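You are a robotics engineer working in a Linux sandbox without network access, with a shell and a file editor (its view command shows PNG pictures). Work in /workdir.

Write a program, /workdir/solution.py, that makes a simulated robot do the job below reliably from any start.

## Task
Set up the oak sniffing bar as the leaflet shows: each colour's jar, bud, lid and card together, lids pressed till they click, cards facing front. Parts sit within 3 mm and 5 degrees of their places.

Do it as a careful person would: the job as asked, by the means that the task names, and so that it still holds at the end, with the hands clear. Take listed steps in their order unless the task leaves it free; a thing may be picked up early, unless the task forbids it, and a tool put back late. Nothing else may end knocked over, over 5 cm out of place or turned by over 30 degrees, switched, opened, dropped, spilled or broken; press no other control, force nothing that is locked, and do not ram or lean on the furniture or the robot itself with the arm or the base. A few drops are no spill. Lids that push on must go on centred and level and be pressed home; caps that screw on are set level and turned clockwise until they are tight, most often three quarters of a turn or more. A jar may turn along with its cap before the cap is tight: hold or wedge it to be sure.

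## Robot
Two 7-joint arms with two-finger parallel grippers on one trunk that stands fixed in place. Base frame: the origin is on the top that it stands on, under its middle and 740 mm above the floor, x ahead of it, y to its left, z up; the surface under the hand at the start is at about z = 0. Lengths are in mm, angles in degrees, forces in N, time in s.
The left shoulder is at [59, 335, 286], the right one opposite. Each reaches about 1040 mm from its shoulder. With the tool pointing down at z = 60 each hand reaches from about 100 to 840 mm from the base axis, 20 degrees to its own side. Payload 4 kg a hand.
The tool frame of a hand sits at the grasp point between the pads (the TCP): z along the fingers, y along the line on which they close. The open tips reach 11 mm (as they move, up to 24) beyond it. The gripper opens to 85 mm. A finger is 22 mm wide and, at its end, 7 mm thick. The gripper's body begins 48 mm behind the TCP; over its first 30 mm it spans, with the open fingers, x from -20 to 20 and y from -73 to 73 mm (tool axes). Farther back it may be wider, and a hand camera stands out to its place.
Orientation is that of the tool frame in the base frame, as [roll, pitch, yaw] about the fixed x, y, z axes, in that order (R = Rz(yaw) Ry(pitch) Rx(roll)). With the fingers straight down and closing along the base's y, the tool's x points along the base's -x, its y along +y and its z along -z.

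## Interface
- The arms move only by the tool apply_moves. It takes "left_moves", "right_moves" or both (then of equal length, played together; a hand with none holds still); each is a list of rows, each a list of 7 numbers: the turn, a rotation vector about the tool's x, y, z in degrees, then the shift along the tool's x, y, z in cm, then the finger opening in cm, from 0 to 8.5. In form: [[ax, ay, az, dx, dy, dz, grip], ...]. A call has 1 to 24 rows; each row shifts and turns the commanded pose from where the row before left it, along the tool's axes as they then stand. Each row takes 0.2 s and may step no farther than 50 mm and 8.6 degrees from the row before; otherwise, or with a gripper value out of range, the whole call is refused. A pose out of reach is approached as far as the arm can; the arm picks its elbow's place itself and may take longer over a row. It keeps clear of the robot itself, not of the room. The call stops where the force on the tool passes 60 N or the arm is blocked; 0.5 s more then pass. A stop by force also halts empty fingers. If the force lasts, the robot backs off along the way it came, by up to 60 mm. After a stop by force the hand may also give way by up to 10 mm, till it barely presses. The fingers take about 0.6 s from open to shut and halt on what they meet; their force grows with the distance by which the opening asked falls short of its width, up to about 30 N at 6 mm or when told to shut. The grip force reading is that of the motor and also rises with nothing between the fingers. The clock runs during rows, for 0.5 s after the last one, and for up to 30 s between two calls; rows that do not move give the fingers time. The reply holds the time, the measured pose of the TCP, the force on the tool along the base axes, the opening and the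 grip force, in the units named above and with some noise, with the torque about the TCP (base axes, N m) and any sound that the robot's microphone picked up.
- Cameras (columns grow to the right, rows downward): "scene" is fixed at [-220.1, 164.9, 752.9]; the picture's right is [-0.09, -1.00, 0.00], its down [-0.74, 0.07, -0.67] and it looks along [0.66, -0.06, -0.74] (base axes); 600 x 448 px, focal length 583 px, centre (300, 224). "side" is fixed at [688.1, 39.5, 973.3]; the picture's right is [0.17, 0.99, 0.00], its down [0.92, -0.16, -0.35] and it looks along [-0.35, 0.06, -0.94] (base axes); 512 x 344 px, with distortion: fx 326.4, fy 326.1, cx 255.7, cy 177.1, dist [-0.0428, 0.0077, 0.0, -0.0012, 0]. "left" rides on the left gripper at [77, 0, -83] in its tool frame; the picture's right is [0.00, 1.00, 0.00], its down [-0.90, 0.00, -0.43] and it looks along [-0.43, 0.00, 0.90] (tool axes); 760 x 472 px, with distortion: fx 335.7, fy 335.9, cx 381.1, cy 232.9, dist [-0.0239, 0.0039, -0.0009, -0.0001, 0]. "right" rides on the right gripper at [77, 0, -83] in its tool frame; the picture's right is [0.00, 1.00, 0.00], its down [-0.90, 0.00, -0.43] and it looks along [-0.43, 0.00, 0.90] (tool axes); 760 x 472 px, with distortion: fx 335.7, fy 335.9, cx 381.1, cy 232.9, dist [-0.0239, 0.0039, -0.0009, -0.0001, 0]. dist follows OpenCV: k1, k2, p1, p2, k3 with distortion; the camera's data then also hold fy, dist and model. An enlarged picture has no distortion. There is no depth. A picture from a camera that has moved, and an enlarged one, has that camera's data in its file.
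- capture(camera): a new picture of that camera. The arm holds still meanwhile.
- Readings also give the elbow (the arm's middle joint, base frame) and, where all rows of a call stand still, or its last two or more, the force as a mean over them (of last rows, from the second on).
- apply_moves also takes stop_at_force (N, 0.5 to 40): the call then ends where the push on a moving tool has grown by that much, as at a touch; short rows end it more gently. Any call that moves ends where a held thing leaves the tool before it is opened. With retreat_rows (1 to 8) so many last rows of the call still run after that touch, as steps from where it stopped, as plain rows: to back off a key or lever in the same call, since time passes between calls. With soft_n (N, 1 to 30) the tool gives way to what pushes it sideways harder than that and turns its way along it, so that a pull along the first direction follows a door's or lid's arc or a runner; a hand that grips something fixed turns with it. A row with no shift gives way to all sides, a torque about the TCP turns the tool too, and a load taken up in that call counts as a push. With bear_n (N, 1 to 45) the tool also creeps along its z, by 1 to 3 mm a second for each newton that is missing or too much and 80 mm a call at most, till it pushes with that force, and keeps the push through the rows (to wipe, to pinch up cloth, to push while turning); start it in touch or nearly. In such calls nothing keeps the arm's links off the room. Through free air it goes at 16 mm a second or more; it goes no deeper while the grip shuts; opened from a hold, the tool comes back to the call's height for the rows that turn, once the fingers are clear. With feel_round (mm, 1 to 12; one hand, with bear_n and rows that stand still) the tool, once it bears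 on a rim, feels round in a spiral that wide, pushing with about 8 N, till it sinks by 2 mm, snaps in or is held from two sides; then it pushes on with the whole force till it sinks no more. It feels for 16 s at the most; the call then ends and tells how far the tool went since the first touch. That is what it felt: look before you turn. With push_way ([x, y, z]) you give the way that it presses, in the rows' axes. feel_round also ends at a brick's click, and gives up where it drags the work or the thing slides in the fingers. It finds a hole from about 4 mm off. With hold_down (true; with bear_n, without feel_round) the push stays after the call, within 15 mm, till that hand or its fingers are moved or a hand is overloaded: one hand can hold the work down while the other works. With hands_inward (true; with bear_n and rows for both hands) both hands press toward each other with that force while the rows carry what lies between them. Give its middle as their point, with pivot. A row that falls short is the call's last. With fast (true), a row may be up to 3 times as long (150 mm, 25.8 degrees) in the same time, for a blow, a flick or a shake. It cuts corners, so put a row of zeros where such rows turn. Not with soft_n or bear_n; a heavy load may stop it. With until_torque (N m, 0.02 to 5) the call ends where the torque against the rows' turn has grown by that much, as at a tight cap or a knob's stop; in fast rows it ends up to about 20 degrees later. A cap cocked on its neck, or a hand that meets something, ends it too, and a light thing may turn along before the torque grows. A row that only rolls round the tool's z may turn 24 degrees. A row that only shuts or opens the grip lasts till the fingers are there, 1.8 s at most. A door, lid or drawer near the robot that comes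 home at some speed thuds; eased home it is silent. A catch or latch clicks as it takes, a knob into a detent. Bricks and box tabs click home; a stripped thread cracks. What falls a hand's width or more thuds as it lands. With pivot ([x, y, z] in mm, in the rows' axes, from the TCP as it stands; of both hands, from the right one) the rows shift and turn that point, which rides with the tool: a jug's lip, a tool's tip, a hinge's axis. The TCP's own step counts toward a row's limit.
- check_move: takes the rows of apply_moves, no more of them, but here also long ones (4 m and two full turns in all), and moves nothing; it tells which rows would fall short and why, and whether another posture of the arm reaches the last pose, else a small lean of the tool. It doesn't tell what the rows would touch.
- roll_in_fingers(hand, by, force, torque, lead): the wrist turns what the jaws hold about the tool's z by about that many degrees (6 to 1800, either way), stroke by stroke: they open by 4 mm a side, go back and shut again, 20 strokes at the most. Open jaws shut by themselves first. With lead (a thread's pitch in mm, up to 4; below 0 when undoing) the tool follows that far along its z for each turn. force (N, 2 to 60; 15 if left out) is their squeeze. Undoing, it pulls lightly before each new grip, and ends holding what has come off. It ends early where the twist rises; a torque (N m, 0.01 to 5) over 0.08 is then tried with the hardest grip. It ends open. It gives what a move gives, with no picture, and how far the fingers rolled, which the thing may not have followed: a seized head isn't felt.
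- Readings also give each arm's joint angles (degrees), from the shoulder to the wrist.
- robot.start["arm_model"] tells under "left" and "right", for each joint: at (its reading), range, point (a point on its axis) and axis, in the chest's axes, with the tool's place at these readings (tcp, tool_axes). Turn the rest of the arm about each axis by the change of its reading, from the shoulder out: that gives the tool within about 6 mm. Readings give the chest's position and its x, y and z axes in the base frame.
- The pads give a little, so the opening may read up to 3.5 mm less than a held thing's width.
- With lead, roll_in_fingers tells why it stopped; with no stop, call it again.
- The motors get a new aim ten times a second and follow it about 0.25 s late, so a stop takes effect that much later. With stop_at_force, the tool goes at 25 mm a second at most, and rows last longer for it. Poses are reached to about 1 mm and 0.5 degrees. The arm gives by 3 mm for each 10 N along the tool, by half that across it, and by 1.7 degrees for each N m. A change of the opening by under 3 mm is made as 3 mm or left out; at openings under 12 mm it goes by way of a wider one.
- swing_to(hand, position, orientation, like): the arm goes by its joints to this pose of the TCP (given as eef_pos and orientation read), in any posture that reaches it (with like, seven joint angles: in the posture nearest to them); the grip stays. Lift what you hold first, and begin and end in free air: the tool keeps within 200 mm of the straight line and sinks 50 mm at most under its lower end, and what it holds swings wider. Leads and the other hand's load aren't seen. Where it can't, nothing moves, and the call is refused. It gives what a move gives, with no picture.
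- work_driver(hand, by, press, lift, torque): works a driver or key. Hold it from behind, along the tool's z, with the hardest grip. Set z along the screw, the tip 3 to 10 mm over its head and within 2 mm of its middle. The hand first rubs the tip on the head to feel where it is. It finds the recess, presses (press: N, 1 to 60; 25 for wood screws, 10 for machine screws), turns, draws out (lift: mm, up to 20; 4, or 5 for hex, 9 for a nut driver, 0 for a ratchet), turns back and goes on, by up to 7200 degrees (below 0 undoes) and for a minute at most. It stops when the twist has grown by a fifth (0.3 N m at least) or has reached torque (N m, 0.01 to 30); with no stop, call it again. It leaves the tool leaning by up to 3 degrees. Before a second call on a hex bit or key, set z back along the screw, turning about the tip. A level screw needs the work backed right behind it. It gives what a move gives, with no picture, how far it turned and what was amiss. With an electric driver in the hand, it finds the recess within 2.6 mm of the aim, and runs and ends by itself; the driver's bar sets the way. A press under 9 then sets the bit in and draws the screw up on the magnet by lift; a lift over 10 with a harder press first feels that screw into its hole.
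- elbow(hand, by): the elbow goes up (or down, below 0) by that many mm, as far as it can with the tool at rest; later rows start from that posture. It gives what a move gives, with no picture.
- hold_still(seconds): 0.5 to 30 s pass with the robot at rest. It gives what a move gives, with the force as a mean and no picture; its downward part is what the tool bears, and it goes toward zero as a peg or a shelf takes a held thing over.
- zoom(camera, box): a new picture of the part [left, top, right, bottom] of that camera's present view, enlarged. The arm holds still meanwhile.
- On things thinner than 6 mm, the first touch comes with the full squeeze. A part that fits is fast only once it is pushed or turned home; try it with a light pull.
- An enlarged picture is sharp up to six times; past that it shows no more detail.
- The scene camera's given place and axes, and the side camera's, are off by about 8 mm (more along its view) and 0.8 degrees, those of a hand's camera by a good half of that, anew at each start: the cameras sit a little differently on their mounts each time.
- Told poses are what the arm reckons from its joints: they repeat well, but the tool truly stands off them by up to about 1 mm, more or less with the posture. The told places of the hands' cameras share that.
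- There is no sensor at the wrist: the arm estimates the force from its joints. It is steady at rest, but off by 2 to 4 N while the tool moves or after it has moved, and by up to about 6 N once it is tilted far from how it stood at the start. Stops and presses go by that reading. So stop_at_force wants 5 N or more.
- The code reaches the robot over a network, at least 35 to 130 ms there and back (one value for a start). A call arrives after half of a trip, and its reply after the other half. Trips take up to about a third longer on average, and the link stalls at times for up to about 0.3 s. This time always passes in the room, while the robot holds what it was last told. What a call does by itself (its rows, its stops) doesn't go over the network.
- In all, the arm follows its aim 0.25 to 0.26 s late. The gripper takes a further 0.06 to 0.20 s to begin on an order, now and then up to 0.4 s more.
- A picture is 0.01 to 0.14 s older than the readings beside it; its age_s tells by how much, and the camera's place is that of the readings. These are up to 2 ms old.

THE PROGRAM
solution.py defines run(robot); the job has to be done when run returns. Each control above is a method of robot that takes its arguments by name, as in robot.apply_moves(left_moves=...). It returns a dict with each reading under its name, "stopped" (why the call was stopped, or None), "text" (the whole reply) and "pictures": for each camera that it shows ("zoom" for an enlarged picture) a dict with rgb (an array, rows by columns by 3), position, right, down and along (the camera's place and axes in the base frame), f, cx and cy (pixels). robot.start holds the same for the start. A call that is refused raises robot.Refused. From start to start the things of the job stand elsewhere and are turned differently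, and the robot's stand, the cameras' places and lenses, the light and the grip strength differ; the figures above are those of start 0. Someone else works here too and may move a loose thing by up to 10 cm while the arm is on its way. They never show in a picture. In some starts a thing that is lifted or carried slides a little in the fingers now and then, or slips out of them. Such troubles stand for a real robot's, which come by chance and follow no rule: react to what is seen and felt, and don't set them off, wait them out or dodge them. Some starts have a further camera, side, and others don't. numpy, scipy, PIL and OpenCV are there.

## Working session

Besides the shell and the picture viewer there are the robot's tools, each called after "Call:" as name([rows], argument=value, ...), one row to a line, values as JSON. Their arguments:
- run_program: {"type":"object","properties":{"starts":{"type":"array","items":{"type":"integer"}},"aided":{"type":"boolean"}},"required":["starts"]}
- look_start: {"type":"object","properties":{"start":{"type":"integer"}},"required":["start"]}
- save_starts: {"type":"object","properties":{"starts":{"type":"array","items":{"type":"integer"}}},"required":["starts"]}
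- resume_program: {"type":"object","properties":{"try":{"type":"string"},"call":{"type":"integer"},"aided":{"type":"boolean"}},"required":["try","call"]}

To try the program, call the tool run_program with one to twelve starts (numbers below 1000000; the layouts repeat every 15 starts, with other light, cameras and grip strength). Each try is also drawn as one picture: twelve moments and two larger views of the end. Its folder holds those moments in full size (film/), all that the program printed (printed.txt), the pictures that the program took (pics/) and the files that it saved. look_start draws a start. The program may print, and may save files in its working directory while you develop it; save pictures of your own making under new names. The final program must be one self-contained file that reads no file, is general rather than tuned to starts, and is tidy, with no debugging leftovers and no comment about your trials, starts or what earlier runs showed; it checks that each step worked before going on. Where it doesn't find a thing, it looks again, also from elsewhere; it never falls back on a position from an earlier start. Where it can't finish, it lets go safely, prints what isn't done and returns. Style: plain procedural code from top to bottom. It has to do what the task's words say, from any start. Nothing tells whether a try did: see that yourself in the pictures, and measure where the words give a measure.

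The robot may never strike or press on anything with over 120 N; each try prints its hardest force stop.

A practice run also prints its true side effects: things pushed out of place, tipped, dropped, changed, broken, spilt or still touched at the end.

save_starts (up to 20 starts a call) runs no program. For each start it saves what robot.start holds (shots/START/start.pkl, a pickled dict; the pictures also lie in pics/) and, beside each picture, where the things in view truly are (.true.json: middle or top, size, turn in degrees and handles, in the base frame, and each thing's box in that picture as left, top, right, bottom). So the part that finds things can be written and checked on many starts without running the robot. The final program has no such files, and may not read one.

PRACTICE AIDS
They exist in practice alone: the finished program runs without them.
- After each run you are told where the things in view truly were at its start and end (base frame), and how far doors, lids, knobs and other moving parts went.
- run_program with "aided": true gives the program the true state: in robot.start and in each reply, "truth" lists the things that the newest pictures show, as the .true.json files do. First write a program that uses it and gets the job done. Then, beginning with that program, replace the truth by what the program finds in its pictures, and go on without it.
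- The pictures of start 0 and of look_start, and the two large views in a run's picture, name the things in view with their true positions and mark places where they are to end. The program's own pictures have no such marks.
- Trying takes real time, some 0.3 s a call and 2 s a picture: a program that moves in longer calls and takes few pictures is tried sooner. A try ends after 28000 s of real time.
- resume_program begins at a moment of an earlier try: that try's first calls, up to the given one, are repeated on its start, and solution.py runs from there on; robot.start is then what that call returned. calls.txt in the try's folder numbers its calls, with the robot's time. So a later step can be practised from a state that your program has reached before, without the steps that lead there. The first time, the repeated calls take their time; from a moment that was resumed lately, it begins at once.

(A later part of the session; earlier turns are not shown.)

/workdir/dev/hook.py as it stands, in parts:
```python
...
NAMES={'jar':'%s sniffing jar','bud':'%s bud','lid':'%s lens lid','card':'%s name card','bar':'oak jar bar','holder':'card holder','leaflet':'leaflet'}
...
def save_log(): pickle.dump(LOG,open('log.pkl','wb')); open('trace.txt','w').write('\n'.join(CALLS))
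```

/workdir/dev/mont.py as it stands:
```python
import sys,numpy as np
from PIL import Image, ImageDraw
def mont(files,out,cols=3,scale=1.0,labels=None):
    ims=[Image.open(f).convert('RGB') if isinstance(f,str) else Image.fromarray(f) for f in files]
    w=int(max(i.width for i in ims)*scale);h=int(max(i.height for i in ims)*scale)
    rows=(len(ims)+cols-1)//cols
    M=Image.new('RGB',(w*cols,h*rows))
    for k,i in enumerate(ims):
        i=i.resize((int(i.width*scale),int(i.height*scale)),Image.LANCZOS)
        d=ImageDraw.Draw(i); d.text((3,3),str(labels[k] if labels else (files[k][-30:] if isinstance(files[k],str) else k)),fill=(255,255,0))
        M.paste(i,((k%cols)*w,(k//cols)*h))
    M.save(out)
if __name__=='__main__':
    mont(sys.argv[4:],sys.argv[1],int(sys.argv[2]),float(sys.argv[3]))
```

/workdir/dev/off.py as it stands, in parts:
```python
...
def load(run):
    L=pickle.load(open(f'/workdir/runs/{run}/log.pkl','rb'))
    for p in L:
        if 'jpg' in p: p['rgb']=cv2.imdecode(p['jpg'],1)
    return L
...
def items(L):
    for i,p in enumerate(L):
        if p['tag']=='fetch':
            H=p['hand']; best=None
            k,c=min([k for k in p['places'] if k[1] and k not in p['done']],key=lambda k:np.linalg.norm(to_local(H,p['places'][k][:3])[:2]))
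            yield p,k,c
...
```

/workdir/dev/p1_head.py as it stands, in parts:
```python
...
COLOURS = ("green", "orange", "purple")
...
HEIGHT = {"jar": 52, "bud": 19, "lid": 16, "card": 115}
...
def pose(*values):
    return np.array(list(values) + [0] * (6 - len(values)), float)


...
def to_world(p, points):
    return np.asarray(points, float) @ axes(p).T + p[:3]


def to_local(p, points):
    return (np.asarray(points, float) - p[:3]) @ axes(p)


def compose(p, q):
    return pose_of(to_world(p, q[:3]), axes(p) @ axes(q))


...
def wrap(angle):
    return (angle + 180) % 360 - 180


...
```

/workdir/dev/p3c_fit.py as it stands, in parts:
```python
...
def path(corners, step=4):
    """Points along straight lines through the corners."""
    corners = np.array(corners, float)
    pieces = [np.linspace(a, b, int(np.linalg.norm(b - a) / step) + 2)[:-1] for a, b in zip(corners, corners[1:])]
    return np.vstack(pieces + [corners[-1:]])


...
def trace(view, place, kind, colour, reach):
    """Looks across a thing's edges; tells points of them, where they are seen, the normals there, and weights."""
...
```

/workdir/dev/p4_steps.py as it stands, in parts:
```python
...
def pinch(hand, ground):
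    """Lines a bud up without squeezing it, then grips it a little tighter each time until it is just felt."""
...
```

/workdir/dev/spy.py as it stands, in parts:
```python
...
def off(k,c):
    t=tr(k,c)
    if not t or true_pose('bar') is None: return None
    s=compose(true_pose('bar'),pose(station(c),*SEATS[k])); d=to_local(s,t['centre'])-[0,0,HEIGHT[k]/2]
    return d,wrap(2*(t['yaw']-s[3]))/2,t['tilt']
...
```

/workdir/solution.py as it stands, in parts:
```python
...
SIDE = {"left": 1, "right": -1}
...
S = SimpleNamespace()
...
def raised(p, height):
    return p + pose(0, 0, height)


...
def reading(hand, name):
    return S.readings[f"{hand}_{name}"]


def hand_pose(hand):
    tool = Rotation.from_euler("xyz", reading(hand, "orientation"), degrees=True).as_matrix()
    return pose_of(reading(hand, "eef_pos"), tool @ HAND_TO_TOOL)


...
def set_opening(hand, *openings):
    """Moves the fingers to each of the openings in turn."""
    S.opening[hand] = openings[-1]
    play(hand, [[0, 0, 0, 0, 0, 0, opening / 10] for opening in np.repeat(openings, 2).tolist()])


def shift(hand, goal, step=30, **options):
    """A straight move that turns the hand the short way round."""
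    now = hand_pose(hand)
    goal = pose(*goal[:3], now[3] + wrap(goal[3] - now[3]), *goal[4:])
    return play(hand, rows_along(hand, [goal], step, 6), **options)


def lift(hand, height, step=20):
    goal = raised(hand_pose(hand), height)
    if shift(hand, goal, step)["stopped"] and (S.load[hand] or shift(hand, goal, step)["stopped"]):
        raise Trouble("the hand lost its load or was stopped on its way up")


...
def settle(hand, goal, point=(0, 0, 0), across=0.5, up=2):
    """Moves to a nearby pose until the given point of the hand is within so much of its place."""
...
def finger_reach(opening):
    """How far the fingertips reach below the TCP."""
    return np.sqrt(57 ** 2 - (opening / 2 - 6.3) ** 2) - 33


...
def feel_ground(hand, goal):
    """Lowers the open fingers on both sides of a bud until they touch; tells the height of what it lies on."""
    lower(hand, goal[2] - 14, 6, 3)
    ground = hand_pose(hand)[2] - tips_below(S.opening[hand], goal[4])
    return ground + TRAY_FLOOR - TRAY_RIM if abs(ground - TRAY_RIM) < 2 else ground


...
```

Call:
run_program(starts=[15,27,23,24,25,26,43,44], aided=true)

```text
start 15: the program ran to its end; ended at 1182 s after 966 calls; force stops 0; side effects: none; picture: runs/065_start15/film.png
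truly, at the start (base frame, mm): oak jar bar middle [427.0, 78.0, 14.0], turned -153.0 degrees; green sniffing jar middle [426.0, 439.0, 26.0], turned -171.0 degrees; green bud middle [125.0, 28.0, 14.0], turned -36.0 degrees; green name card middle [247.0, -126.0, 63.0], turned -124.0 degrees; orange sniffing jar middle [540.0, 270.0, 26.0], turned -126.0 degrees; orange bud middle [167.0, 114.0, 14.0], turned -22.0 degrees; orange name card middle [279.0, -147.0, 63.0], turned -124.0 degrees; purple sniffing jar middle [398.0, 336.0, 26.0], turned -161.0 degrees; purple bud middle [146.0, 71.0, 14.0], turned -8.0 degrees; purple name card middle [216.0, -105.0, 63.0], turned -124.0 degrees; green lens lid middle [660.0, 173.0, 8.0], turned -133.0 degrees; orange lens lid middle [514.0, 365.0, 8.0], turned -129.0 degrees; purple lens lid middle [743.0, 212.0, 8.0], turned -165.0 degrees; leaflet middle [572.0, -139.0, 133.0], turned -139.0 degrees; card holder middle [246.0, -125.0, 13.0], turned -124.0 degrees
truly, at the end (base frame, mm): oak jar bar middle [427.0, 78.0, 14.0], turned -153.0 degrees; green sniffing jar middle [510.0, 128.0, 41.0], turned -126.0 degrees; green bud middle [507.0, 134.0, 45.0], turned 25.0 degrees; green name card middle [532.0, 82.0, 73.0], turned -153.0 degrees; orange sniffing jar middle [424.0, 85.0, 41.0], turned 22.0 degrees; orange bud middle [424.0, 85.0, 45.0], turned 28.0 degrees; orange name card middle [445.0, 40.0, 73.0], turned -153.0 degrees; purple sniffing jar middle [339.0, 41.0, 41.0], turned -44.0 degrees; purple bud middle [342.0, 43.0, 45.0], turned 24.0 degrees; purple name card middle [361.0, -3.0, 73.0], turned -153.0 degrees; green lens lid middle [510.0, 128.0, 69.0], turned -151.0 degrees; orange lens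 lid middle [424.0, 85.0, 69.0], turned -42.0 degrees; purple lens lid middle [339.0, 41.0, 69.0], turned 147.0 degrees
  unwind 197 carry left
TROUBLE 259 set_up bud green it slips out of the fingers
  MOVED 265 green bud by 13 z14 t0
bud g 1,-7,0 y-3 t60 g4.0 a20.6 f3.0 p29 f2.2 f2.7 
TROUBLE 375 set_up bud orange it slips out of the fingers
  MOVED 383 orange bud by 4 z14 t60
bud o 0,-0,0 y0 t60 g4.0 a20.9 f1.4 p0 f0.9 f1.0 
bud p -3,-0,0 y-4 t0 g4.0 a20.7 f1.2 p0 f0.7 f0.8 
gggggggggggggg3 ooo-0 pppp-0 g4 o-0 
966 1181.8

start 27: the program ran to its end; ended at 881 s after 656 calls; force stops 0; side effects: none; picture: runs/065_start27/film.png
truly, at the start (base frame, mm): oak jar bar middle [361.0, -114.0, 14.0], turned -36.0 degrees; green sniffing jar middle [79.0, -85.0, 26.0], turned -8.0 degrees; green bud middle [543.0, -400.0, 14.0], turned 29.0 degrees; green name card middle [594.0, -282.0, 63.0], turned -48.0 degrees; orange sniffing jar middle [185.0, 56.0, 26.0], turned -37.0 degrees; orange bud middle [483.0, -325.0, 14.0], turned 43.0 degrees; orange name card middle [623.0, -257.0, 63.0], turned -48.0 degrees; purple sniffing jar middle [154.0, -33.0, 26.0], turned -39.0 degrees; purple bud middle [513.0, -362.0, 14.0], turned 57.0 degrees; purple name card middle [566.0, -307.0, 63.0], turned -48.0 degrees; green lens lid middle [265.0, 129.0, 8.0], turned -40.0 degrees; orange lens lid middle [66.0, 112.0, 8.0], turned -43.0 degrees; purple lens lid middle [134.0, 160.0, 8.0], turned -63.0 degrees; leaflet middle [588.0, 43.0, 133.0], turned -55.0 degrees; sample tray middle [513.0, -363.0, 4.0], turned -51.0 degrees; card holder middle [594.0, -283.0, 13.0], turned -48.0 degrees
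truly, at the end (base frame, mm): oak jar bar middle [361.0, -114.0, 14.0], turned -36.0 degrees; green sniffing jar middle [279.0, -64.0, 41.0], turned 76.0 degrees; green bud middle [281.0, -65.0, 45.0], turned -36.0 degrees; green name card middle [309.0, -22.0, 73.0], turned -36.0 degrees; orange sniffing jar middle [357.0, -120.0, 41.0], turned -72.0 degrees; orange bud middle [357.0, -117.0, 52.0], turned -23.0 degrees; orange name card middle [387.0, -79.0, 73.0], turned -36.0 degrees; purple sniffing jar middle [434.0, -177.0, 41.0], turned 28.0 degrees; purple bud middle [431.0, -178.0, 45.0], turned -45.0 degrees; purple name card middle [463.0, -135.0, 73.0], turned -36.0 degrees; green lens lid middle [279.0, -64.0, 69.0], turned -76.0 degrees; orange lens lid middle [357.0, -120.0, 69.0], turned -33.0 degrees; purple lens lid middle [434.0, -177.0, 69.0], turned -52.0 degrees
  !! stopped 95 stopped in row 16 (left hand): the held thing left the tool; the comma
TROUBLE 95 set_up jar green stopped in row 16 (left hand): the held thing left the tool; the commanded pose is now the measured one
bud g 2,1,1 y0 t0 g4.0 a11.5 f1.5 p0 f1.9 f1.0 
TROUBLE 285 set_up bud orange it slips out of the fingers
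  MOVED 290 orange bud by 11 z14 t0
bud o -1,3,8 y12 t90 g3.9 a20.8 f2.3 p30 f2.2 f1.9 
bud p -3,-3,1 y-9 t0 g4.3 a20.9 f2.1 p-9 f1.4 f0.0 
gg3 oo3 p2 g3 o3 
656 881.2

start 23: the program ran to its end; ended at 1263 s after 951 calls; force stops 0; side effects: none; picture: runs/065_start23/film.png
truly, at the start (base frame, mm): oak jar bar middle [292.0, -77.0, 14.0], turned -37.0 degrees; green sniffing jar middle [2.0, 148.0, 26.0], turned -65.0 degrees; green bud middle [388.0, -388.0, 14.0], turned 32.0 degrees; green name card middle [525.0, -196.0, 63.0], turned -51.0 degrees; orange sniffing jar middle [144.0, 124.0, 26.0], turned -32.0 degrees; orange bud middle [324.0, -317.0, 14.0], turned 46.0 degrees; orange name card middle [554.0, -172.0, 63.0], turned -51.0 degrees; purple sniffing jar middle [37.0, -88.0, 26.0], turned -38.0 degrees; purple bud middle [356.0, -353.0, 14.0], turned 60.0 degrees; purple name card middle [495.0, -219.0, 63.0], turned -51.0 degrees; green lens lid middle [234.0, 192.0, 8.0], turned -53.0 degrees; orange lens lid middle [64.0, 91.0, 8.0], turned -52.0 degrees; purple lens lid middle [75.0, 203.0, 8.0], turned -27.0 degrees; leaflet middle [520.0, 172.0, 133.0], turned -51.0 degrees; sample tray middle [356.0, -353.0, 4.0], turned -48.0 degrees; card holder middle [524.0, -196.0, 13.0], turned -51.0 degrees
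truly, at the end (base frame, mm): oak jar bar middle [292.0, -77.0, 14.0], turned -37.0 degrees; green sniffing jar middle [210.0, -27.0, 41.0], turned -41.0 degrees; green bud middle [209.0, -24.0, 45.0], turned 113.0 degrees; green name card middle [240.0, 14.0, 73.0], turned -37.0 degrees; orange sniffing jar middle [287.0, -84.0, 41.0], turned -68.0 degrees; orange bud middle [288.0, -79.0, 45.0], turned 142.0 degrees; orange name card middle [317.0, -44.0, 73.0], turned -37.0 degrees; purple sniffing jar middle [365.0, -141.0, 41.0], turned 44.0 degrees; purple bud middle [368.0, -139.0, 45.0], turned 148.0 degrees; purple name card middle [395.0, -100.0, 73.0], turned -37.0 degrees; green lens lid middle [210.0, -27.0, 69.0], turned -135.0 degrees; orange lens lid middle [287.0, -84.0, 69.0], turned -45.0 degrees; purple lens lid middle [365.0, -141.0, 69.0], turned 161.0 degrees
TROUBLE 85 survey the arm fell short of its goal
TROUBLE 286 set_up bud green it slips out of the fingers
bud g -2,0,0 y-30 t0 g3.9 a19.9 f0.5 p10 f0.5 f0.1 
bud o -2,4,0 y-1 t0 g3.7 a20.7 f2.4 p0 f2.9 f3.1 
TROUBLE 470 set_up bud purple it slips out of the fingers
TROUBLE 535 set_up bud purple it slips out of the fingers
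  MOVED 540 purple bud by 6 z14 t61
TROUBLE 604 set_up bud purple it slips out of the fingers
  MOVED 609 purple bud by 11 z14 t179
bud p 3,3,0 y5 t179 g4.1 a21.3 f1.2 p0 f0.8 f0.5 
ggg0 ooo-0 pp3 g0 o0 
951 1262.9

start 24: the program ran to its end; ended at 969 s after 783 calls; force stops 0; side effects: none; picture: runs/065_start24/film.png
truly, at the start (base frame, mm): oak jar bar middle [360.0, -47.0, 14.0], turned -48.0 degrees; green sniffing jar middle [54.0, 110.0, 26.0], turned -51.0 degrees; green bud middle [476.0, -345.0, 14.0], turned 47.0 degrees; green name card middle [560.0, -210.0, 63.0], turned -51.0 degrees; orange sniffing jar middle [179.0, 91.0, 26.0], turned -41.0 degrees; orange bud middle [395.0, -293.0, 14.0], turned 61.0 degrees; orange name card middle [589.0, -186.0, 63.0], turned -51.0 degrees; purple sniffing jar middle [134.0, -54.0, 26.0], turned -52.0 degrees; purple bud middle [436.0, -319.0, 14.0], turned 75.0 degrees; purple name card middle [530.0, -234.0, 63.0], turned -51.0 degrees; green lens lid middle [247.0, 203.0, 8.0], turned -49.0 degrees; orange lens lid middle [123.0, 156.0, 8.0], turned -65.0 degrees; purple lens lid middle [191.0, 319.0, 8.0], turned -23.0 degrees; leaflet middle [550.0, 138.0, 133.0], turned -49.0 degrees; sample tray middle [435.0, -319.0, 4.0], turned -33.0 degrees; card holder middle [559.0, -211.0, 13.0], turned -51.0 degrees
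truly, at the end (base frame, mm): oak jar bar middle [360.0, -47.0, 14.0], turned -48.0 degrees; green sniffing jar middle [289.0, 19.0, 41.0], turned -70.0 degrees; green bud middle [290.0, 23.0, 45.0], turned 132.0 degrees; green name card middle [327.0, 54.0, 73.0], turned -48.0 degrees; orange sniffing jar middle [353.0, -52.0, 41.0], turned -29.0 degrees; orange bud middle [356.0, -50.0, 45.0], turned 130.0 degrees; orange name card middle [392.0, -18.0, 73.0], turned -48.0 degrees; purple sniffing jar middle [419.0, -122.0, 41.0], turned -115.0 degrees; purple bud middle [422.0, -117.0, 45.0], turned 128.0 degrees; purple name card middle [456.0, -88.0, 73.0], turned -48.0 degrees; green lens lid middle [289.0, 19.0, 69.0], turned -101.0 degrees; orange lens lid middle [353.0, -52.0, 69.0], turned -68.0 degrees; purple lens lid middle [419.0, -122.0, 69.0], turned 42.0 degrees
TROUBLE 223 set_up bud green it slips out of the fingers
bud g -1,3,1 y0 t0 g4.3 a21.2 f1.2 p0 f1.1 f0.8 
TROUBLE 345 set_up bud orange it slips out of the fingers
bud o 0,2,1 y-2 t0 g3.8 a22.2 f1.3 p0 f1.1 f0.8 
bud p -1,7,1 y-4 t0 g3.8 a21.1 f1.3 p0 f1.2 f0.8 
  unwind 569 carry right
  !! stopped 656 stopped in row 3 (right hand): the held thing left the tool; the comma
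TROUBLE 656 set_up card orange the hand lost its load or was stopped on its way up
g3 o3 ppp2 g2 o3 
783 969.4

start 25: the program ran to its end; ended at 928 s after 709 calls; force stops 0; side effects: none; picture: runs/065_start25/film.png
truly, at the start (base frame, mm): oak jar bar middle [359.0, -45.0, 14.0], turned -31.0 degrees; green sniffing jar middle [-19.0, 131.0, 26.0], turned -64.0 degrees; green bud middle [320.0, -353.0, 14.0], turned 28.0 degrees; green name card middle [573.0, -264.0, 63.0], turned -50.0 degrees; orange sniffing jar middle [157.0, 79.0, 26.0], turned -41.0 degrees; orange bud middle [260.0, -278.0, 14.0], turned 42.0 degrees; orange name card middle [602.0, -239.0, 63.0], turned -50.0 degrees; purple sniffing jar middle [121.0, -120.0, 26.0], turned -25.0 degrees; purple bud middle [290.0, -316.0, 14.0], turned 56.0 degrees; purple name card middle [544.0, -288.0, 63.0], turned -50.0 degrees; green lens lid middle [225.0, 128.0, 8.0], turned -56.0 degrees; orange lens lid middle [69.0, 187.0, 8.0], turned -73.0 degrees; purple lens lid middle [311.0, 246.0, 8.0], turned -66.0 degrees; leaflet middle [555.0, 82.0, 133.0], turned -45.0 degrees; sample tray middle [290.0, -316.0, 4.0], turned -52.0 degrees; card holder middle [572.0, -264.0, 13.0], turned -50.0 degrees
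truly, at the end (base frame, mm): oak jar bar middle [359.0, -45.0, 14.0], turned -31.0 degrees; green sniffing jar middle [273.0, -3.0, 41.0], turned -95.0 degrees; green bud middle [270.0, -3.0, 45.0], turned 148.0 degrees; green name card middle [299.0, 41.0, 73.0], turned -31.0 degrees; orange sniffing jar middle [356.0, -52.0, 41.0], turned -57.0 degrees; orange bud middle [358.0, -47.0, 45.0], turned 152.0 degrees; orange name card middle [381.0, -8.0, 73.0], turned -31.0 degrees; purple sniffing jar middle [438.0, -101.0, 41.0], turned -55.0 degrees; purple bud middle [439.0, -101.0, 45.0], turned -28.0 degrees; purple name card middle [464.0, -58.0, 73.0], turned -31.0 degrees; green lens lid middle [273.0, -3.0, 69.0], turned -72.0 degrees; orange lens lid middle [356.0, -52.0, 69.0], turned -103.0 degrees; purple lens lid middle [438.0, -101.0, 69.0], turned -141.0 degrees
bud g -1,-2,1 y-1 t0 g3.8 a11.1 f1.9 p0 f1.4 f1.3 
TROUBLE 264 set_up bud orange it slips out of the fingers
  MOVED 272 orange bud by 11 z14 t0
bud o -1,5,1 y1 t0 g4.1 a20.8 f1.8 p0 f1.2 f0.9 
bud p 88,-149,-34 y-65 t60 g4.0 a21.6 f1.3 p0 f0.6 f0.1 NOT SEEN
TROUBLE 406 set_up bud purple it is not seen in its jar
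TROUBLE 428 set_up bud purple the arm fell short of its goal
bud p 1,1,1 y3 t60 g-0.1 a21.4 f1.4 p9 f1.4 f0.8 
  MOVED 573 purple lens lid by 60 z8 t0
g3 o3 p2 g3 o3 
709 927.8

start 26: the program ran to its end; ended at 647 s after 505 calls; force stops 0; side effects: none; picture: runs/065_start26/film.png
truly, at the start (base frame, mm): oak jar bar middle [350.0, -74.0, 14.0], turned -51.0 degrees; green sniffing jar middle [78.0, 55.0, 26.0], turned -20.0 degrees; green bud middle [479.0, -392.0, 14.0], turned 8.0 degrees; green name card middle [539.0, -210.0, 63.0], turned -46.0 degrees; orange sniffing jar middle [199.0, 56.0, 26.0], turned -47.0 degrees; orange bud middle [449.0, -300.0, 14.0], turned 22.0 degrees; orange name card middle [566.0, -183.0, 63.0], turned -46.0 degrees; purple sniffing jar middle [107.0, -86.0, 26.0], turned -36.0 degrees; purple bud middle [464.0, -346.0, 14.0], turned 36.0 degrees; purple name card middle [511.0, -237.0, 63.0], turned -46.0 degrees; green lens lid middle [295.0, 169.0, 8.0], turned -64.0 degrees; orange lens lid middle [126.0, 166.0, 8.0], turned -46.0 degrees; purple lens lid middle [201.0, 246.0, 8.0], turned -23.0 degrees; leaflet middle [576.0, 22.0, 133.0], turned -38.0 degrees; sample tray middle [463.0, -346.0, 4.0], turned -72.0 degrees; card holder middle [538.0, -211.0, 13.0], turned -46.0 degrees
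truly, at the end (base frame, mm): oak jar bar middle [350.0, -74.0, 14.0], turned -51.0 degrees; green sniffing jar middle [284.0, -3.0, 41.0], turned 3.0 degrees; green bud middle [285.0, -3.0, 45.0], turned 130.0 degrees; green name card middle [324.0, 28.0, 73.0], turned -51.0 degrees; orange sniffing jar middle [344.0, -78.0, 41.0], turned -157.0 degrees; orange bud middle [343.0, -77.0, 45.0], turned 127.0 degrees; orange name card middle [384.0, -46.0, 73.0], turned -51.0 degrees; purple sniffing jar middle [404.0, -154.0, 41.0], turned -87.0 degrees; purple bud middle [403.0, -152.0, 45.0], turned 129.0 degrees; purple name card middle [444.0, -122.0, 73.0], turned -51.0 degrees; green lens lid middle [284.0, -3.0, 69.0], turned -70.0 degrees; orange lens lid middle [344.0, -78.0, 69.0], turned -77.0 degrees; purple lens lid middle [404.0, -154.0, 69.0], turned 136.0 degrees
bud g 1,2,0 y1 t0 g4.6 a11.8 f1.5 p-9 f1.6 f1.5 
bud o -3,-0,0 y-2 t0 g4.3 a12.5 f1.4 p0 f0.5 f0.2 
bud p -1,-1,0 y0 t0 g4.4 a11.8 f1.4 p9 f1.2 f1.1 
  MOVED 338 orange lens lid by 96 z8 t0
g3 o3 p3 g3 o3 
505 647.2

start 43: the program ran to its end; ended at 754 s after 594 calls; force stops 0; side effects: none; picture: runs/065_start43/film.png
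truly, at the start (base frame, mm): oak jar bar middle [296.0, -48.0, 14.0], turned -46.0 degrees; green sniffing jar middle [-10.0, 119.0, 26.0], turned -48.0 degrees; green bud middle [370.0, -366.0, 14.0], turned 49.0 degrees; green name card middle [643.0, -150.0, 63.0], turned -77.0 degrees; orange sniffing jar middle [154.0, 133.0, 26.0], turned -36.0 degrees; orange bud middle [288.0, -317.0, 14.0], turned 63.0 degrees; orange name card middle [680.0, -141.0, 63.0], turned -77.0 degrees; purple sniffing jar middle [120.0, -36.0, 26.0], turned -35.0 degrees; purple bud middle [329.0, -341.0, 14.0], turned 77.0 degrees; purple name card middle [606.0, -158.0, 63.0], turned -77.0 degrees; green lens lid middle [261.0, 213.0, 8.0], turned -49.0 degrees; orange lens lid middle [73.0, 225.0, 8.0], turned -50.0 degrees; purple lens lid middle [173.0, 267.0, 8.0], turned -31.0 degrees; leaflet middle [462.0, 225.0, 133.0], turned -47.0 degrees; sample tray middle [329.0, -341.0, 4.0], turned -31.0 degrees; card holder middle [642.0, -150.0, 13.0], turned -77.0 degrees
truly, at the end (base frame, mm): oak jar bar middle [296.0, -48.0, 14.0], turned -46.0 degrees; green sniffing jar middle [224.0, 17.0, 41.0], turned 87.0 degrees; green bud middle [226.0, 18.0, 45.0], turned 133.0 degrees; green name card middle [260.0, 52.0, 73.0], turned -46.0 degrees; orange sniffing jar middle [290.0, -53.0, 41.0], turned -82.0 degrees; orange bud middle [292.0, -53.0, 45.0], turned 139.0 degrees; orange name card middle [327.0, -18.0, 73.0], turned -46.0 degrees; purple sniffing jar middle [357.0, -123.0, 41.0], turned -51.0 degrees; purple bud middle [357.0, -120.0, 45.0], turned 147.0 degrees; purple name card middle [394.0, -88.0, 73.0], turned -46.0 degrees; green lens lid middle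 [224.0, 17.0, 69.0], turned -125.0 degrees; orange lens lid middle [290.0, -53.0, 69.0], turned 54.0 degrees; purple lens lid middle [357.0, -123.0, 69.0], turned -76.0 degrees
TROUBLE 181 set_up bud green it slips out of the fingers
bud g 1,4,0 y-1 t0 g4.4 a21.6 f1.2 p0 f0.8 f0.4 
bud o 0,1,0 y5 t2 g4.0 a20.4 f1.4 p-10 f0.5 f0.0 
bud p -3,2,0 y12 t0 g4.1 a20.9 f1.4 p0 f1.1 f0.8 
g2 o2 ppp3 g2 o2 
594 753.7

start 44: the program ran to its end; ended at 909 s after 645 calls; force stops 0; side effects: none; picture: runs/065_start44/film.png
truly, at the start (base frame, mm): oak jar bar middle [371.0, -55.0, 14.0], turned -30.0 degrees; green sniffing jar middle [71.0, -68.0, 26.0], turned -7.0 degrees; green bud middle [440.0, -396.0, 14.0], turned 36.0 degrees; green name card middle [592.0, -254.0, 63.0], turned -31.0 degrees; orange sniffing jar middle [188.0, 78.0, 26.0], turned -66.0 degrees; orange bud middle [372.0, -329.0, 14.0], turned 50.0 degrees; orange name card middle [611.0, -222.0, 63.0], turned -31.0 degrees; purple sniffing jar middle [126.0, -13.0, 26.0], turned -45.0 degrees; purple bud middle [406.0, -363.0, 14.0], turned 64.0 degrees; purple name card middle [572.0, -287.0, 63.0], turned -31.0 degrees; green lens lid middle [273.0, 157.0, 8.0], turned -43.0 degrees; orange lens lid middle [60.0, 125.0, 8.0], turned -74.0 degrees; purple lens lid middle [155.0, 179.0, 8.0], turned -69.0 degrees; sample tray middle [406.0, -363.0, 4.0], turned -44.0 degrees; card holder middle [591.0, -255.0, 13.0], turned -31.0 degrees; leaflet middle [567.0, 105.0, 133.0], turned -40.0 degrees
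truly, at the end (base frame, mm): oak jar bar middle [371.0, -55.0, 14.0], turned -30.0 degrees; green sniffing jar middle [284.0, -13.0, 41.0], turned -86.0 degrees; green bud middle [282.0, -9.0, 45.0], turned 153.0 degrees; green name card middle [310.0, 30.0, 73.0], turned -30.0 degrees; orange sniffing jar middle [367.0, -61.0, 41.0], turned 46.0 degrees; orange bud middle [371.0, -54.0, 45.0], turned 150.0 degrees; orange name card middle [392.0, -18.0, 73.0], turned -30.0 degrees; purple sniffing jar middle [450.0, -110.0, 41.0], turned -165.0 degrees; purple bud middle [454.0, -102.0, 44.0], turned 154.0 degrees; purple name card middle [476.0, -66.0, 73.0], turned -30.0 degrees; green lens lid middle [284.0, -13.0, 69.0], turned -43.0 degrees; orange lens lid middle [367.0, -61.0, 69.0], turned -104.0 degrees; purple lens lid middle [450.0, -110.0, 69.0], turned -99.0 degrees
TROUBLE 197 set_up bud green it slips out of the fingers
bud g -5,1,0 y4 t0 g3.7 a22.1 f1.7 p0 f0.5 f0.6 
bud o -1,7,0 y0 t60 g3.7 a21.1 f1.6 p0 f0.9 f1.1 
TROUBLE 361 set_up bud purple it slips out of the fingers
bud p -0,8,-0 y1 t60 g3.9 a19.9 f0.8 p0 f0.7 f0.0 
g3 o2 p2 g3 o2 
645 909.1
```

```bash
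cd /workdir; for d in runs/065_*; do echo $d; grep '^grip' $d/said.txt | tr '\n' '|'; echo; done; python - <<'E'
import re,glob
for d in sorted(glob.glob('runs/065_*')):
    cur=[];out=[];lines=open(d+'/trace.txt').read().split('\n')
    for k,l in enumerate(lines):
        m=re.match(r'(\d+) set_opening<pinch.* gap ([\d.]+)/([\d.]+) ask ([\d.]+)',l)
        if m and float(m[4])<16: cur.append((float(m[4]),float(m[3])))
        elif cur:
            i=next((k for k,c in enumerate(cur) if c[1]>0.35),len(cur)-1)
            out.append('%.1f:'%cur[i][0]+' '.join('%d'%round(c[1]*10) for c in cur[i:])+' -> '+' '.join(re.search(r'gap (\S+)',x)[1] for x in lines[k:k+2])); cur=[]
    print(d[5:]); print('   '+'\n   '.join(out[:5]))
E
grep -E '^(9[2-9]|10[0-3]) ' runs/065_start27/trace.txt | cut -c1-150; grep -E '^(65[3-9]|660) ' runs/065_start24/trace.txt | cut -c1-150
```

```text
runs/065_start15
grip 259 g4.0 a10.1 f1.2 p-10 f0.1|grip 313 g4.0 a20.6 f3.0 p29 f2.2|grip 375 g4.3 a21.2 f1.2 p-9 f0.0|grip 438 g4.0 a20.9 f1.4 p0 f0.9|grip 498 g4.0 a20.7 f1.2 p0 f0.7|
runs/065_start23
grip 286 g4.0 a11.0 f1.5 p0 f0.1|grip 358 g3.9 a19.9 f0.5 p10 f0.5|grip 415 g3.7 a20.7 f2.4 p0 f2.9|grip 470 g4.3 a20.9 f1.8 p0 f0.1|grip 535 g4.1 a19.9 f0.0 p0 f0.0|grip 604 g3.9 a20.2 f1.5 p0 f0.4|grip 656 g4.1 a21.3 f1.2 p0 f0.8|
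runs/065_start24
grip 223 g3.8 a10.1 f0.2 p0 f0.1|grip 278 g4.3 a21.2 f1.2 p0 f1.1|grip 345 g4.0 a20.9 f1.2 p0 f0.1|grip 390 g3.8 a22.2 f1.3 p0 f1.1|grip 443 g3.8 a21.1 f1.3 p0 f1.2|
runs/065_start25
grip 194 g3.8 a11.1 f1.9 p0 f1.4|grip 264 g3.6 a10.1 f0.7 p-10 f0.0|grip 337 g4.1 a20.8 f1.8 p0 f1.2|grip 391 g4.0 a21.6 f1.3 p0 f0.6|grip 479 g-0.1 a21.4 f1.4 p9 f1.4|
runs/065_start26
grip 191 g4.6 a11.8 f1.5 p-9 f1.6|grip 232 g4.3 a12.5 f1.4 p0 f0.5|grip 290 g4.4 a11.8 f1.4 p9 f1.2|
runs/065_start27
grip 226 g4.0 a11.5 f1.5 p0 f1.9|grip 285 g4.1 a10.1 f0.5 p-10 f0.0|grip 341 g3.9 a20.8 f2.3 p30 f2.2|grip 395 g4.3 a20.9 f2.1 p-9 f1.4|
runs/065_start43
grip 181 g4.3 a11.5 f1.3 p0 f0.1|grip 228 g4.4 a21.6 f1.2 p0 f0.8|grip 291 g4.0 a20.4 f1.4 p-10 f0.5|grip 343 g4.1 a20.9 f1.4 p0 f1.1|
runs/065_start44
grip 197 g3.6 a10.1 f1.9 p0 f0.0|grip 243 g3.7 a22.1 f1.7 p0 f0.5|grip 303 g3.7 a21.1 f1.6 p0 f0.9|grip 361 g3.9 a20.2 f1.4 p0 f0.0|grip 437 g3.9 a19.9 f0.8 p0 f0.7|
065_start15
   13.4:4 2 1 1 0 0 0 2 7 5 5 9 5 1 3 6 7 8 2 8 4 3 5 2 2 3 12 -> 9.2/0.0 9.2/0.1
065_start23
   12.2:5 4 3 1 1 0 5 7 4 1 15 -> 10.8/0.1 10.8/0.1
065_start24
   12.0:6 2 3 1 11 8 11 7 10 1 1 2 2 8 9 2 -> 10.0/0.1 10.0/0.1
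065_start25
   11.5:8 4 2 19 -> 11.2/1.5 11.2/1.4
   12.6:10 5 5 0 1 4 1 0 0 0 2 6 4 4 2 1 5 4 0 2 7 -> 9.6/0.1 9.6/0.0
065_start26
   12.0:8 4 15 -> 11.9/1.8 11.9/1.6
   12.5:14 -> 12.5/0.6 12.5/0.5
   11.8:14 -> 11.6/1.1 11.6/1.2
065_start27
   12.8:6 4 1 0 1 3 8 2 2 7 15 -> 11.9/1.5 11.9/1.9
   12.9:8 1 1 0 0 2 7 2 0 0 0 2 0 3 0 1 3 2 4 2 2 2 5 -> 10.1/0.0 10.1/0.0
065_start43
   12.2:5 1 3 1 0 4 13 -> 11.2/0.0 11.2/0.1
065_start44
   12.2:7 0 1 1 1 2 4 7 3 5 7 3 7 6 8 4 8 19 -> 10.0/0.1 10.0/0.0
92 set_opening<fetch<fetch<set_up l [ 78.2 -86.5  46.2  75.2  -0.4   0.1] gap 49.7/31.9 ask 0.0 F[-0.9, 1.0, -0.2] q[85, 37, -2, 111, 3, 32, 14]   
93 shift<lift<fetch<fetch l [ 78.6 -85.8  85.8  75.2  -0.4   0.1] gap 49.7/32.2 ask 0.0 F[-1.1, 0.8, -2.1] q[84, 32, -3, 109, 2, 38, 14]   
94 approach<carry<put<set_up l [ 78.6 -85.8  85.8  75.2  -0.4   0.1] gap 49.7/32.2 ask 0.0 F[-1.1, 0.8, -2.1] q[84, 32, -3, 109, 2, 38, 14]   every ro
95 follow<approach<carry<put l [279.3 -64.1 117.4 159.   -0.6   0.1] gap 38.9/0.0 ask 0.0 F[-0.5, -0.2, -0.6] q[72, 32, 18, 101, -13, 48, -26] stopped
96 set_opening<free_hand<attempt<run l [279.3 -64.4 117.2 158.9  -0.6   0.1] gap 57.6/0.0 ask 56.9 F[-0.6, 0.0, -0.7] q[72, 32, 18, 101, -13, 48, -26]
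97 shift<lift<free_hand<attempt l [279.2 -63.6 177.9 158.9  -0.5   0.2] gap 57.6/0.1 ask 56.9 F[0.2, 0.4, -2.3] q[73, 27, 19, 97, -10, 57, -29]   
98 approach<look_down<find_again<set_up l [279.2 -63.6 177.9 158.9  -0.5   0.2] gap 57.6/0.1 ask 85.0 F[0.2, 0.4, -2.3] q[73, 27, 19, 97, -10, 57, -29
99 follow<approach<look_down<find_again l [279.8 -64.5 260.2  30.2   0.   -0. ] gap 85.3/0.1 ask 85.0 F[-1.7, -0.1, -1.5] q[53, 22, -10, 87, 4, 70, 85
100 look<look_down<find_again<set_up l [279.8 -64.5 260.2  30.2   0.   -0. ] gap 85.3/0.1 ask 85.0 F[-1.7, -0.1, -1.5] q[53, 22, -10, 87, 4, 70, 85]  
101 approach<look_down<find_again<set_up l [279.8 -64.5 260.2  30.2   0.   -0. ] gap 85.3/0.1 ask 85.0 F[-1.7, -0.1, -1.5] q[53, 22, -10, 87, 4, 70, 8
102 follow<approach<look_down<find_again l [278.7 -64.4 149.4  29.8   0.    0.2] gap 85.3/0.0 ask 85.0 F[-0.7, 0.9, -1.2] q[54, 29, -9, 98, 5, 52, 84]
103 look<look_down<find_again<set_up l [278.7 -64.4 149.4  29.8   0.    0.2] gap 85.3/0.0 ask 85.0 F[-0.7, 0.9, -1.2] q[54, 29, -9, 98, 5, 52, 84]   
653 shift<settle<reach_for<fetch r [ 587.4 -186.4  159.5  -51.4    0.     0. ] gap 22.0/0.1 ask 22.0 F[0.4, -2.5, 1.2] q[-10, 49, -51, 76, 38, 72, 85]
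654 shift<lower<lower<fetch r [ 588.1 -186.8  116.3  -51.3    0.     0. ] gap 22.0/0.1 ask 22.0 F[0.1, -2.1, 2.0] q[-9, 52, -49, 79, 40, 66, 84]   
655 set_opening<fetch<fetch<set_up r [ 588.2 -186.8  116.6  -51.3    0.     0. ] gap 2.8/28.0 ask 0.0 F[0.1, -2.2, 2.2] q[-9, 52, -49, 79, 40, 66, 84]
656 shift<lift<fetch<fetch r [ 587.9 -186.5  156.6  -51.3    0.     0. ] gap 0.0/26.8 ask 0.0 F[1.0, -2.1, 0.4] q[-10, 49, -50, 76, 38, 71, 86] stoppe
657 set_opening<free_hand<attempt<run r [ 587.9 -186.5  156.5  -51.3    0.     0. ] gap 18.0/0.2 ask 18.0 F[1.0, -2.1, 0.4] q[-10, 49, -50, 76, 38, 71
658 shift<lift<free_hand<attempt r [ 588.  -186.7  216.8  -51.3    0.     0.1] gap 18.0/0.1 ask 18.0 F[0.6, -0.7, 0.9] q[-9, 46, -52, 70, 35, 79, 88] 
659 approach<look_down<find_again<set_up r [ 588.  -186.7  216.8  -51.3    0.     0.1] gap 18.0/0.1 ask 85.0 F[0.6, -0.7, 0.9] q[-9, 46, -52, 70, 35, 
660 follow<approach<look_down<find_again r [ 588.1 -186.7  257.5  127.9    0.    -0.2] gap 85.2/0.2 ask 85.0 F[-0.5, -1.6, 1.4] q[9, 35, -10, 67, 6, 7
```

```bash
cd /workdir; cat > dev/t5.py <<'E'
exec(open('dev/off.py').read())
runs=sorted(os.path.basename(d) for d in glob.glob('runs/065_*'))
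for r in runs:
    L=pickle.load(open(f'/workdir/runs/{r}/log.pkl','rb'))
    cur=None
    for i,p in enumerate(L):
        if p['tag']=='aim' and p.get('load') and p['load'][0]=='bud':
            k,g=p['load']; pl=compose(p['hand'],g); c=to_world(pl,(0,0,HEIGHT[k]/2))
            d,cc=min((np.linalg.norm(c-p['truth'][NAMES[k]%cc]['centre']),cc) for cc in COLOURS if NAMES[k]%cc in p['truth']); t=p['truth'][NAMES[k]%cc]
            if L[i+1]['tag']!='aim':
                t2=L[i+1]['truth'][NAMES[k]%cc]
                F=pose(*t['centre'],p['hand'][3])
                print(r[9:],cc[0],'gap %.1f pitch %d'%(p['gap'],p['hand'][4]),'in hand',to_local(F,c).round(0)*-1,'tilt',t['tilt'],'h',t['foot_top_z'][1]-t['foot_top_z'][0],'size',t['size'],'-> moved',to_local(F,t2['centre'])[:2].round(0),'yaw',wrap(2*(t2['yaw']-t['yaw']))/2,'tilt',t2['tilt'])
E
python dev/t5.py
```

```text
15 g gap 19.5 pitch 30 in hand [ 1.  0. -0.] tilt 0 h 20.0 size [34.0, 22.0, 19.0] -> moved [-1.  6.] yaw -3.0 tilt 60
15 o gap 21.2 pitch 0 in hand [-0. -0.  0.] tilt 60 h 29.0 size [34.0, 22.0, 19.0] -> moved [0. 0.] yaw 0.0 tilt 60
15 p gap 20.5 pitch 0 in hand [-2. -1.  1.] tilt 17 h 25.0 size [34.0, 22.0, 19.0] -> moved [-1.  0.] yaw -4.0 tilt 0
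23 g gap 19.9 pitch 10 in hand [-8.  0.  1.] tilt 41 h 30.0 size [34.0, 22.0, 19.0] -> moved [7. 1.] yaw -29.0 tilt 0
23 o gap 19.6 pitch 0 in hand [-1.  1.  1.] tilt 0 h 20.0 size [34.0, 22.0, 19.0] -> moved [-1.  4.] yaw -1.0 tilt 0
23 p gap 21.3 pitch 0 in hand [-0. -1. -0.] tilt 179 h 20.0 size [34.0, 22.0, 19.0] -> moved [3. 5.] yaw 5.0 tilt 179
24 g gap 22.0 pitch 0 in hand [-2.  0. -1.] tilt 0 h 19.0 size [34.0, 22.0, 19.0] -> moved [1. 4.] yaw 0.0 tilt 0
24 o gap 22.0 pitch 0 in hand [-1. -0.  0.] tilt 0 h 20.0 size [34.0, 22.0, 19.0] -> moved [1. 3.] yaw -2.0 tilt 0
24 p gap 22.0 pitch 0 in hand [-2. -0.  0.] tilt 0 h 19.0 size [34.0, 22.0, 19.0] -> moved [1. 7.] yaw -4.0 tilt 0
25 g gap 11.2 pitch 0 in hand [-1. -0.  1.] tilt 0 h 20.0 size [34.0, 22.0, 19.0] -> moved [ 1. -1.] yaw -1.0 tilt 0
25 o gap 20.8 pitch 0 in hand [-0. -0.  0.] tilt 2 h 20.0 size [34.0, 22.0, 19.0] -> moved [ 0. -4.] yaw 1.0 tilt 0
25 o gap 21.8 pitch 0 in hand [ 96.  -4. -39.] tilt 0 h 19.0 size [34.0, 22.0, 19.0] -> moved [0. 0.] yaw 0.0 tilt 0
25 p gap 21.8 pitch 9 in hand [-2.  0.  1.] tilt 60 h 29.0 size [34.0, 22.0, 19.0] -> moved [1. 1.] yaw 3.0 tilt 60
26 g gap 11.9 pitch -10 in hand [-0.  0. -1.] tilt 0 h 20.0 size [34.0, 22.0, 19.0] -> moved [1. 0.] yaw -1.0 tilt 0
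26 o gap 12.5 pitch 0 in hand [-2. -0. -0.] tilt 0 h 20.0 size [34.0, 22.0, 19.0] -> moved [-1. -1.] yaw -2.0 tilt 0
26 p gap 11.6 pitch 10 in hand [-0. -0. -1.] tilt 0 h 20.0 size [34.0, 22.0, 19.0] -> moved [0. 0.] yaw 0.0 tilt 0
27 g gap 11.9 pitch 0 in hand [-2. -0.  1.] tilt 0 h 20.0 size [34.0, 22.0, 19.0] -> moved [0. 0.] yaw 1.0 tilt 0
27 o gap 20.2 pitch 30 in hand [-0.  0. -0.] tilt 0 h 19.0 size [34.0, 22.0, 19.0] -> moved [-1.  3.] yaw 13.0 tilt 90
27 p gap 19.4 pitch -9 in hand [6. 0. 1.] tilt 12 h 24.0 size [34.0, 22.0, 19.0] -> moved [-9. -3.] yaw -10.0 tilt 0
43 g gap 22.1 pitch 0 in hand [-1.  0. -0.] tilt 1 h 20.0 size [34.0, 22.0, 19.0] -> moved [3. 2.] yaw -1.0 tilt 0
43 o gap 20.7 pitch -10 in hand [ 7. -0. -0.] tilt 3 h 21.0 size [34.0, 22.0, 19.0] -> moved [-6.  1.] yaw 5.0 tilt 2
43 p gap 21.8 pitch 0 in hand [-3. -0. -0.] tilt 0 h 20.0 size [34.0, 22.0, 19.0] -> moved [1. 3.] yaw 12.0 tilt 0
44 g gap 22.0 pitch 0 in hand [-2.  1.  1.] tilt 1 h 21.0 size [34.0, 22.0, 19.0] -> moved [-3.  2.] yaw 4.0 tilt 0
44 o gap 21.2 pitch 0 in hand [-1.  0.  1.] tilt 0 h 20.0 size [34.0, 22.0, 19.0] -> moved [1. 9.] yaw 0.0 tilt 60
44 p gap 20.4 pitch 0 in hand [-0.  0.  0.] tilt 1 h 20.0 size [34.0, 22.0, 19.0] -> moved [1. 9.] yaw 1.0 tilt 60
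```

```bash
cd /workdir; grep -E '^(16[0-9]|17[0-2]) ' runs/065_start43/trace.txt | cut -c1-120; cat > dev/x2.py <<'E'

def rolled(A,roll,h,gap):
    return compose(compose(A,pose(0,0,0,0,0,roll)),pose(0,0,h+finger_reach(gap)))
def run(robot):
    S.robot,S.readings,S.clicks=robot,robot.start,0
    S.opening={'right':31,'left':85}; S.load=dict.fromkeys(SIDE); S.places={}; S.done=set(); S.active=h='right'; S.mount=dict.fromkeys(SIDE,pose())
    def T():
        for t in robot.capture(camera=h)['truth']:
            if t['name']=='green bud': return pose(*t['centre'],t['yaw']),t['tilt']
    H=hand_pose(h); out={}
    t2,a2=T(); home=pose(450,-240,0,H[3])
    for i in range(30):
        beta,step=[(10,3.2),(10,15),(18,3.2),(18,15),(5,15)][i%5]
        yaw=t2[3]+180*round(wrap(H[3]-t2[3])/180)
        goal=compose(pose(*t2[:2],t2[2]-5,yaw),pose(0,0,finger_reach(21)))
        set_opening(h,31); settle(h,raised(goal,24),across=.4); g=feel_ground(h,goal); G=hand_pose(h)
        shift(h,raised(G,4.5),4); set_opening(h,28,24.8,27.2,24,27.2,23.2,26.4,22.4,25.6)
        A=pose(*G[:2],g+9.5,G[3])
        shift(h,rolled(A,15,3,19),4); settle(h,rolled(A,30,2.7,19),(0,0,-26),across=.4,up=.4)
        fs=[]
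        for a in np.arange(20,17.2,-.125):
            set_opening(h,a+3.2,a); f=reading(h,'finger_force'); fs.append('%d'%round(f*10))
            if f>1.5: break
        lift(h,25); t1,a1=T()
        head='a%.1f [%s]'%(a,' '.join(fs[-3:]))
        if t1[2]<t2[2]+15: out.setdefault((beta,step),[]).append(head+' MISS'); t2=t1; continue
        A=raised(home,11+11.5+16.5*np.sin(np.radians(beta)))
        shift(h,rolled(raised(A,25),beta,2.7,19)); settle(h,rolled(A,beta,2.7,19),(0,0,-26),across=.4,up=.5); t1,a1=T(); f2=reading(h,'finger_force')
        N=compose(hand_pose(h),pose(0,0,-2.7-finger_reach(19))); F=pose(*N[:3],N[3])
        set_opening(h,a+step); lift(h,15); t2,a2=T(); d=to_local(F,t2[:3]); d1=to_local(F,t1[:3])
        out.setdefault((beta,step),[]).append(head+' f%.1f in%.0f,%.0f,%.0f t%d -> %.0f,%.0f y%d t%d'%(f2,*d1,a1,d[0]-d1[0],d[1],wrap(2*(t2[3]-N[3]))/2,a2))
    for k,v in out.items(): print(k,'\n  '+'\n  '.join(v))
    save_log()
E
cat dev/p[1-4]*.py dev/hook.py dev/x2.py > solution.py
```

```text
160 set_opening<pinch<pinch<fetch r [ 368.7 -365.7   44.8 -129.1    0.1    0.4] gap 13.9/0.0 ask 13.9 F[-1.1, 2.7, 0.7] 
161 set_opening<pinch<pinch<fetch r [ 368.7 -365.7   44.8 -129.1    0.1    0.4] gap 13.9/0.1 ask 13.8 F[-1.0, 2.6, 0.7] 
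162 set_opening<pinch<pinch<fetch r [ 368.7 -365.8   45.2 -129.1    0.1    0.4] gap 13.3/0.0 ask 13.6 F[-0.6, 2.1, 0.2] 
163 set_opening<pinch<pinch<fetch r [ 368.7 -365.8   45.1 -129.1    0.1    0.4] gap 13.3/0.0 ask 13.5 F[-0.7, 2.2, 0.2] 
164 set_opening<pinch<pinch<fetch r [ 368.7 -365.8   45.1 -129.1    0.1    0.4] gap 13.3/0.1 ask 13.4 F[-0.7, 2.1, 0.2] 
165 set_opening<pinch<pinch<fetch r [ 368.6 -365.8   45.  -129.1    0.1    0.4] gap 13.3/0.0 ask 13.2 F[-0.7, 2.2, 0.2] 
166 set_opening<pinch<pinch<fetch r [ 368.6 -365.8   45.  -129.1    0.1    0.4] gap 13.3/0.1 ask 13.1 F[-0.7, 2.2, 0.2] 
167 set_opening<pinch<pinch<fetch r [ 368.6 -365.8   44.9 -129.1    0.1    0.4] gap 13.3/0.0 ask 13.0 F[-0.7, 2.2, 0.2] 
168 set_opening<pinch<pinch<fetch r [ 368.6 -365.8   44.8 -129.1    0.1    0.4] gap 12.9/0.0 ask 12.9 F[-0.7, 2.3, 0.2] 
169 set_opening<pinch<pinch<fetch r [ 368.6 -365.8   44.8 -129.1    0.1    0.4] gap 12.9/0.1 ask 12.8 F[-0.7, 2.1, 0.2] 
170 set_opening<pinch<pinch<fetch r [ 368.6 -365.8   44.7 -129.1    0.1    0.4] gap 12.9/0.0 ask 12.6 F[-0.7, 2.2, 0.2] 
171 set_opening<pinch<pinch<fetch r [ 368.7 -365.8   44.7 -129.1    0.1    0.4] gap 12.9/0.0 ask 12.5 F[-0.7, 2.2, 0.2] 
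172 set_opening<pinch<pinch<fetch r [ 368.7 -365.8   44.6 -129.1    0.1    0.4] gap 12.9/0.1 ask 12.4 F[-0.7, 2.2, 0.1] 
```

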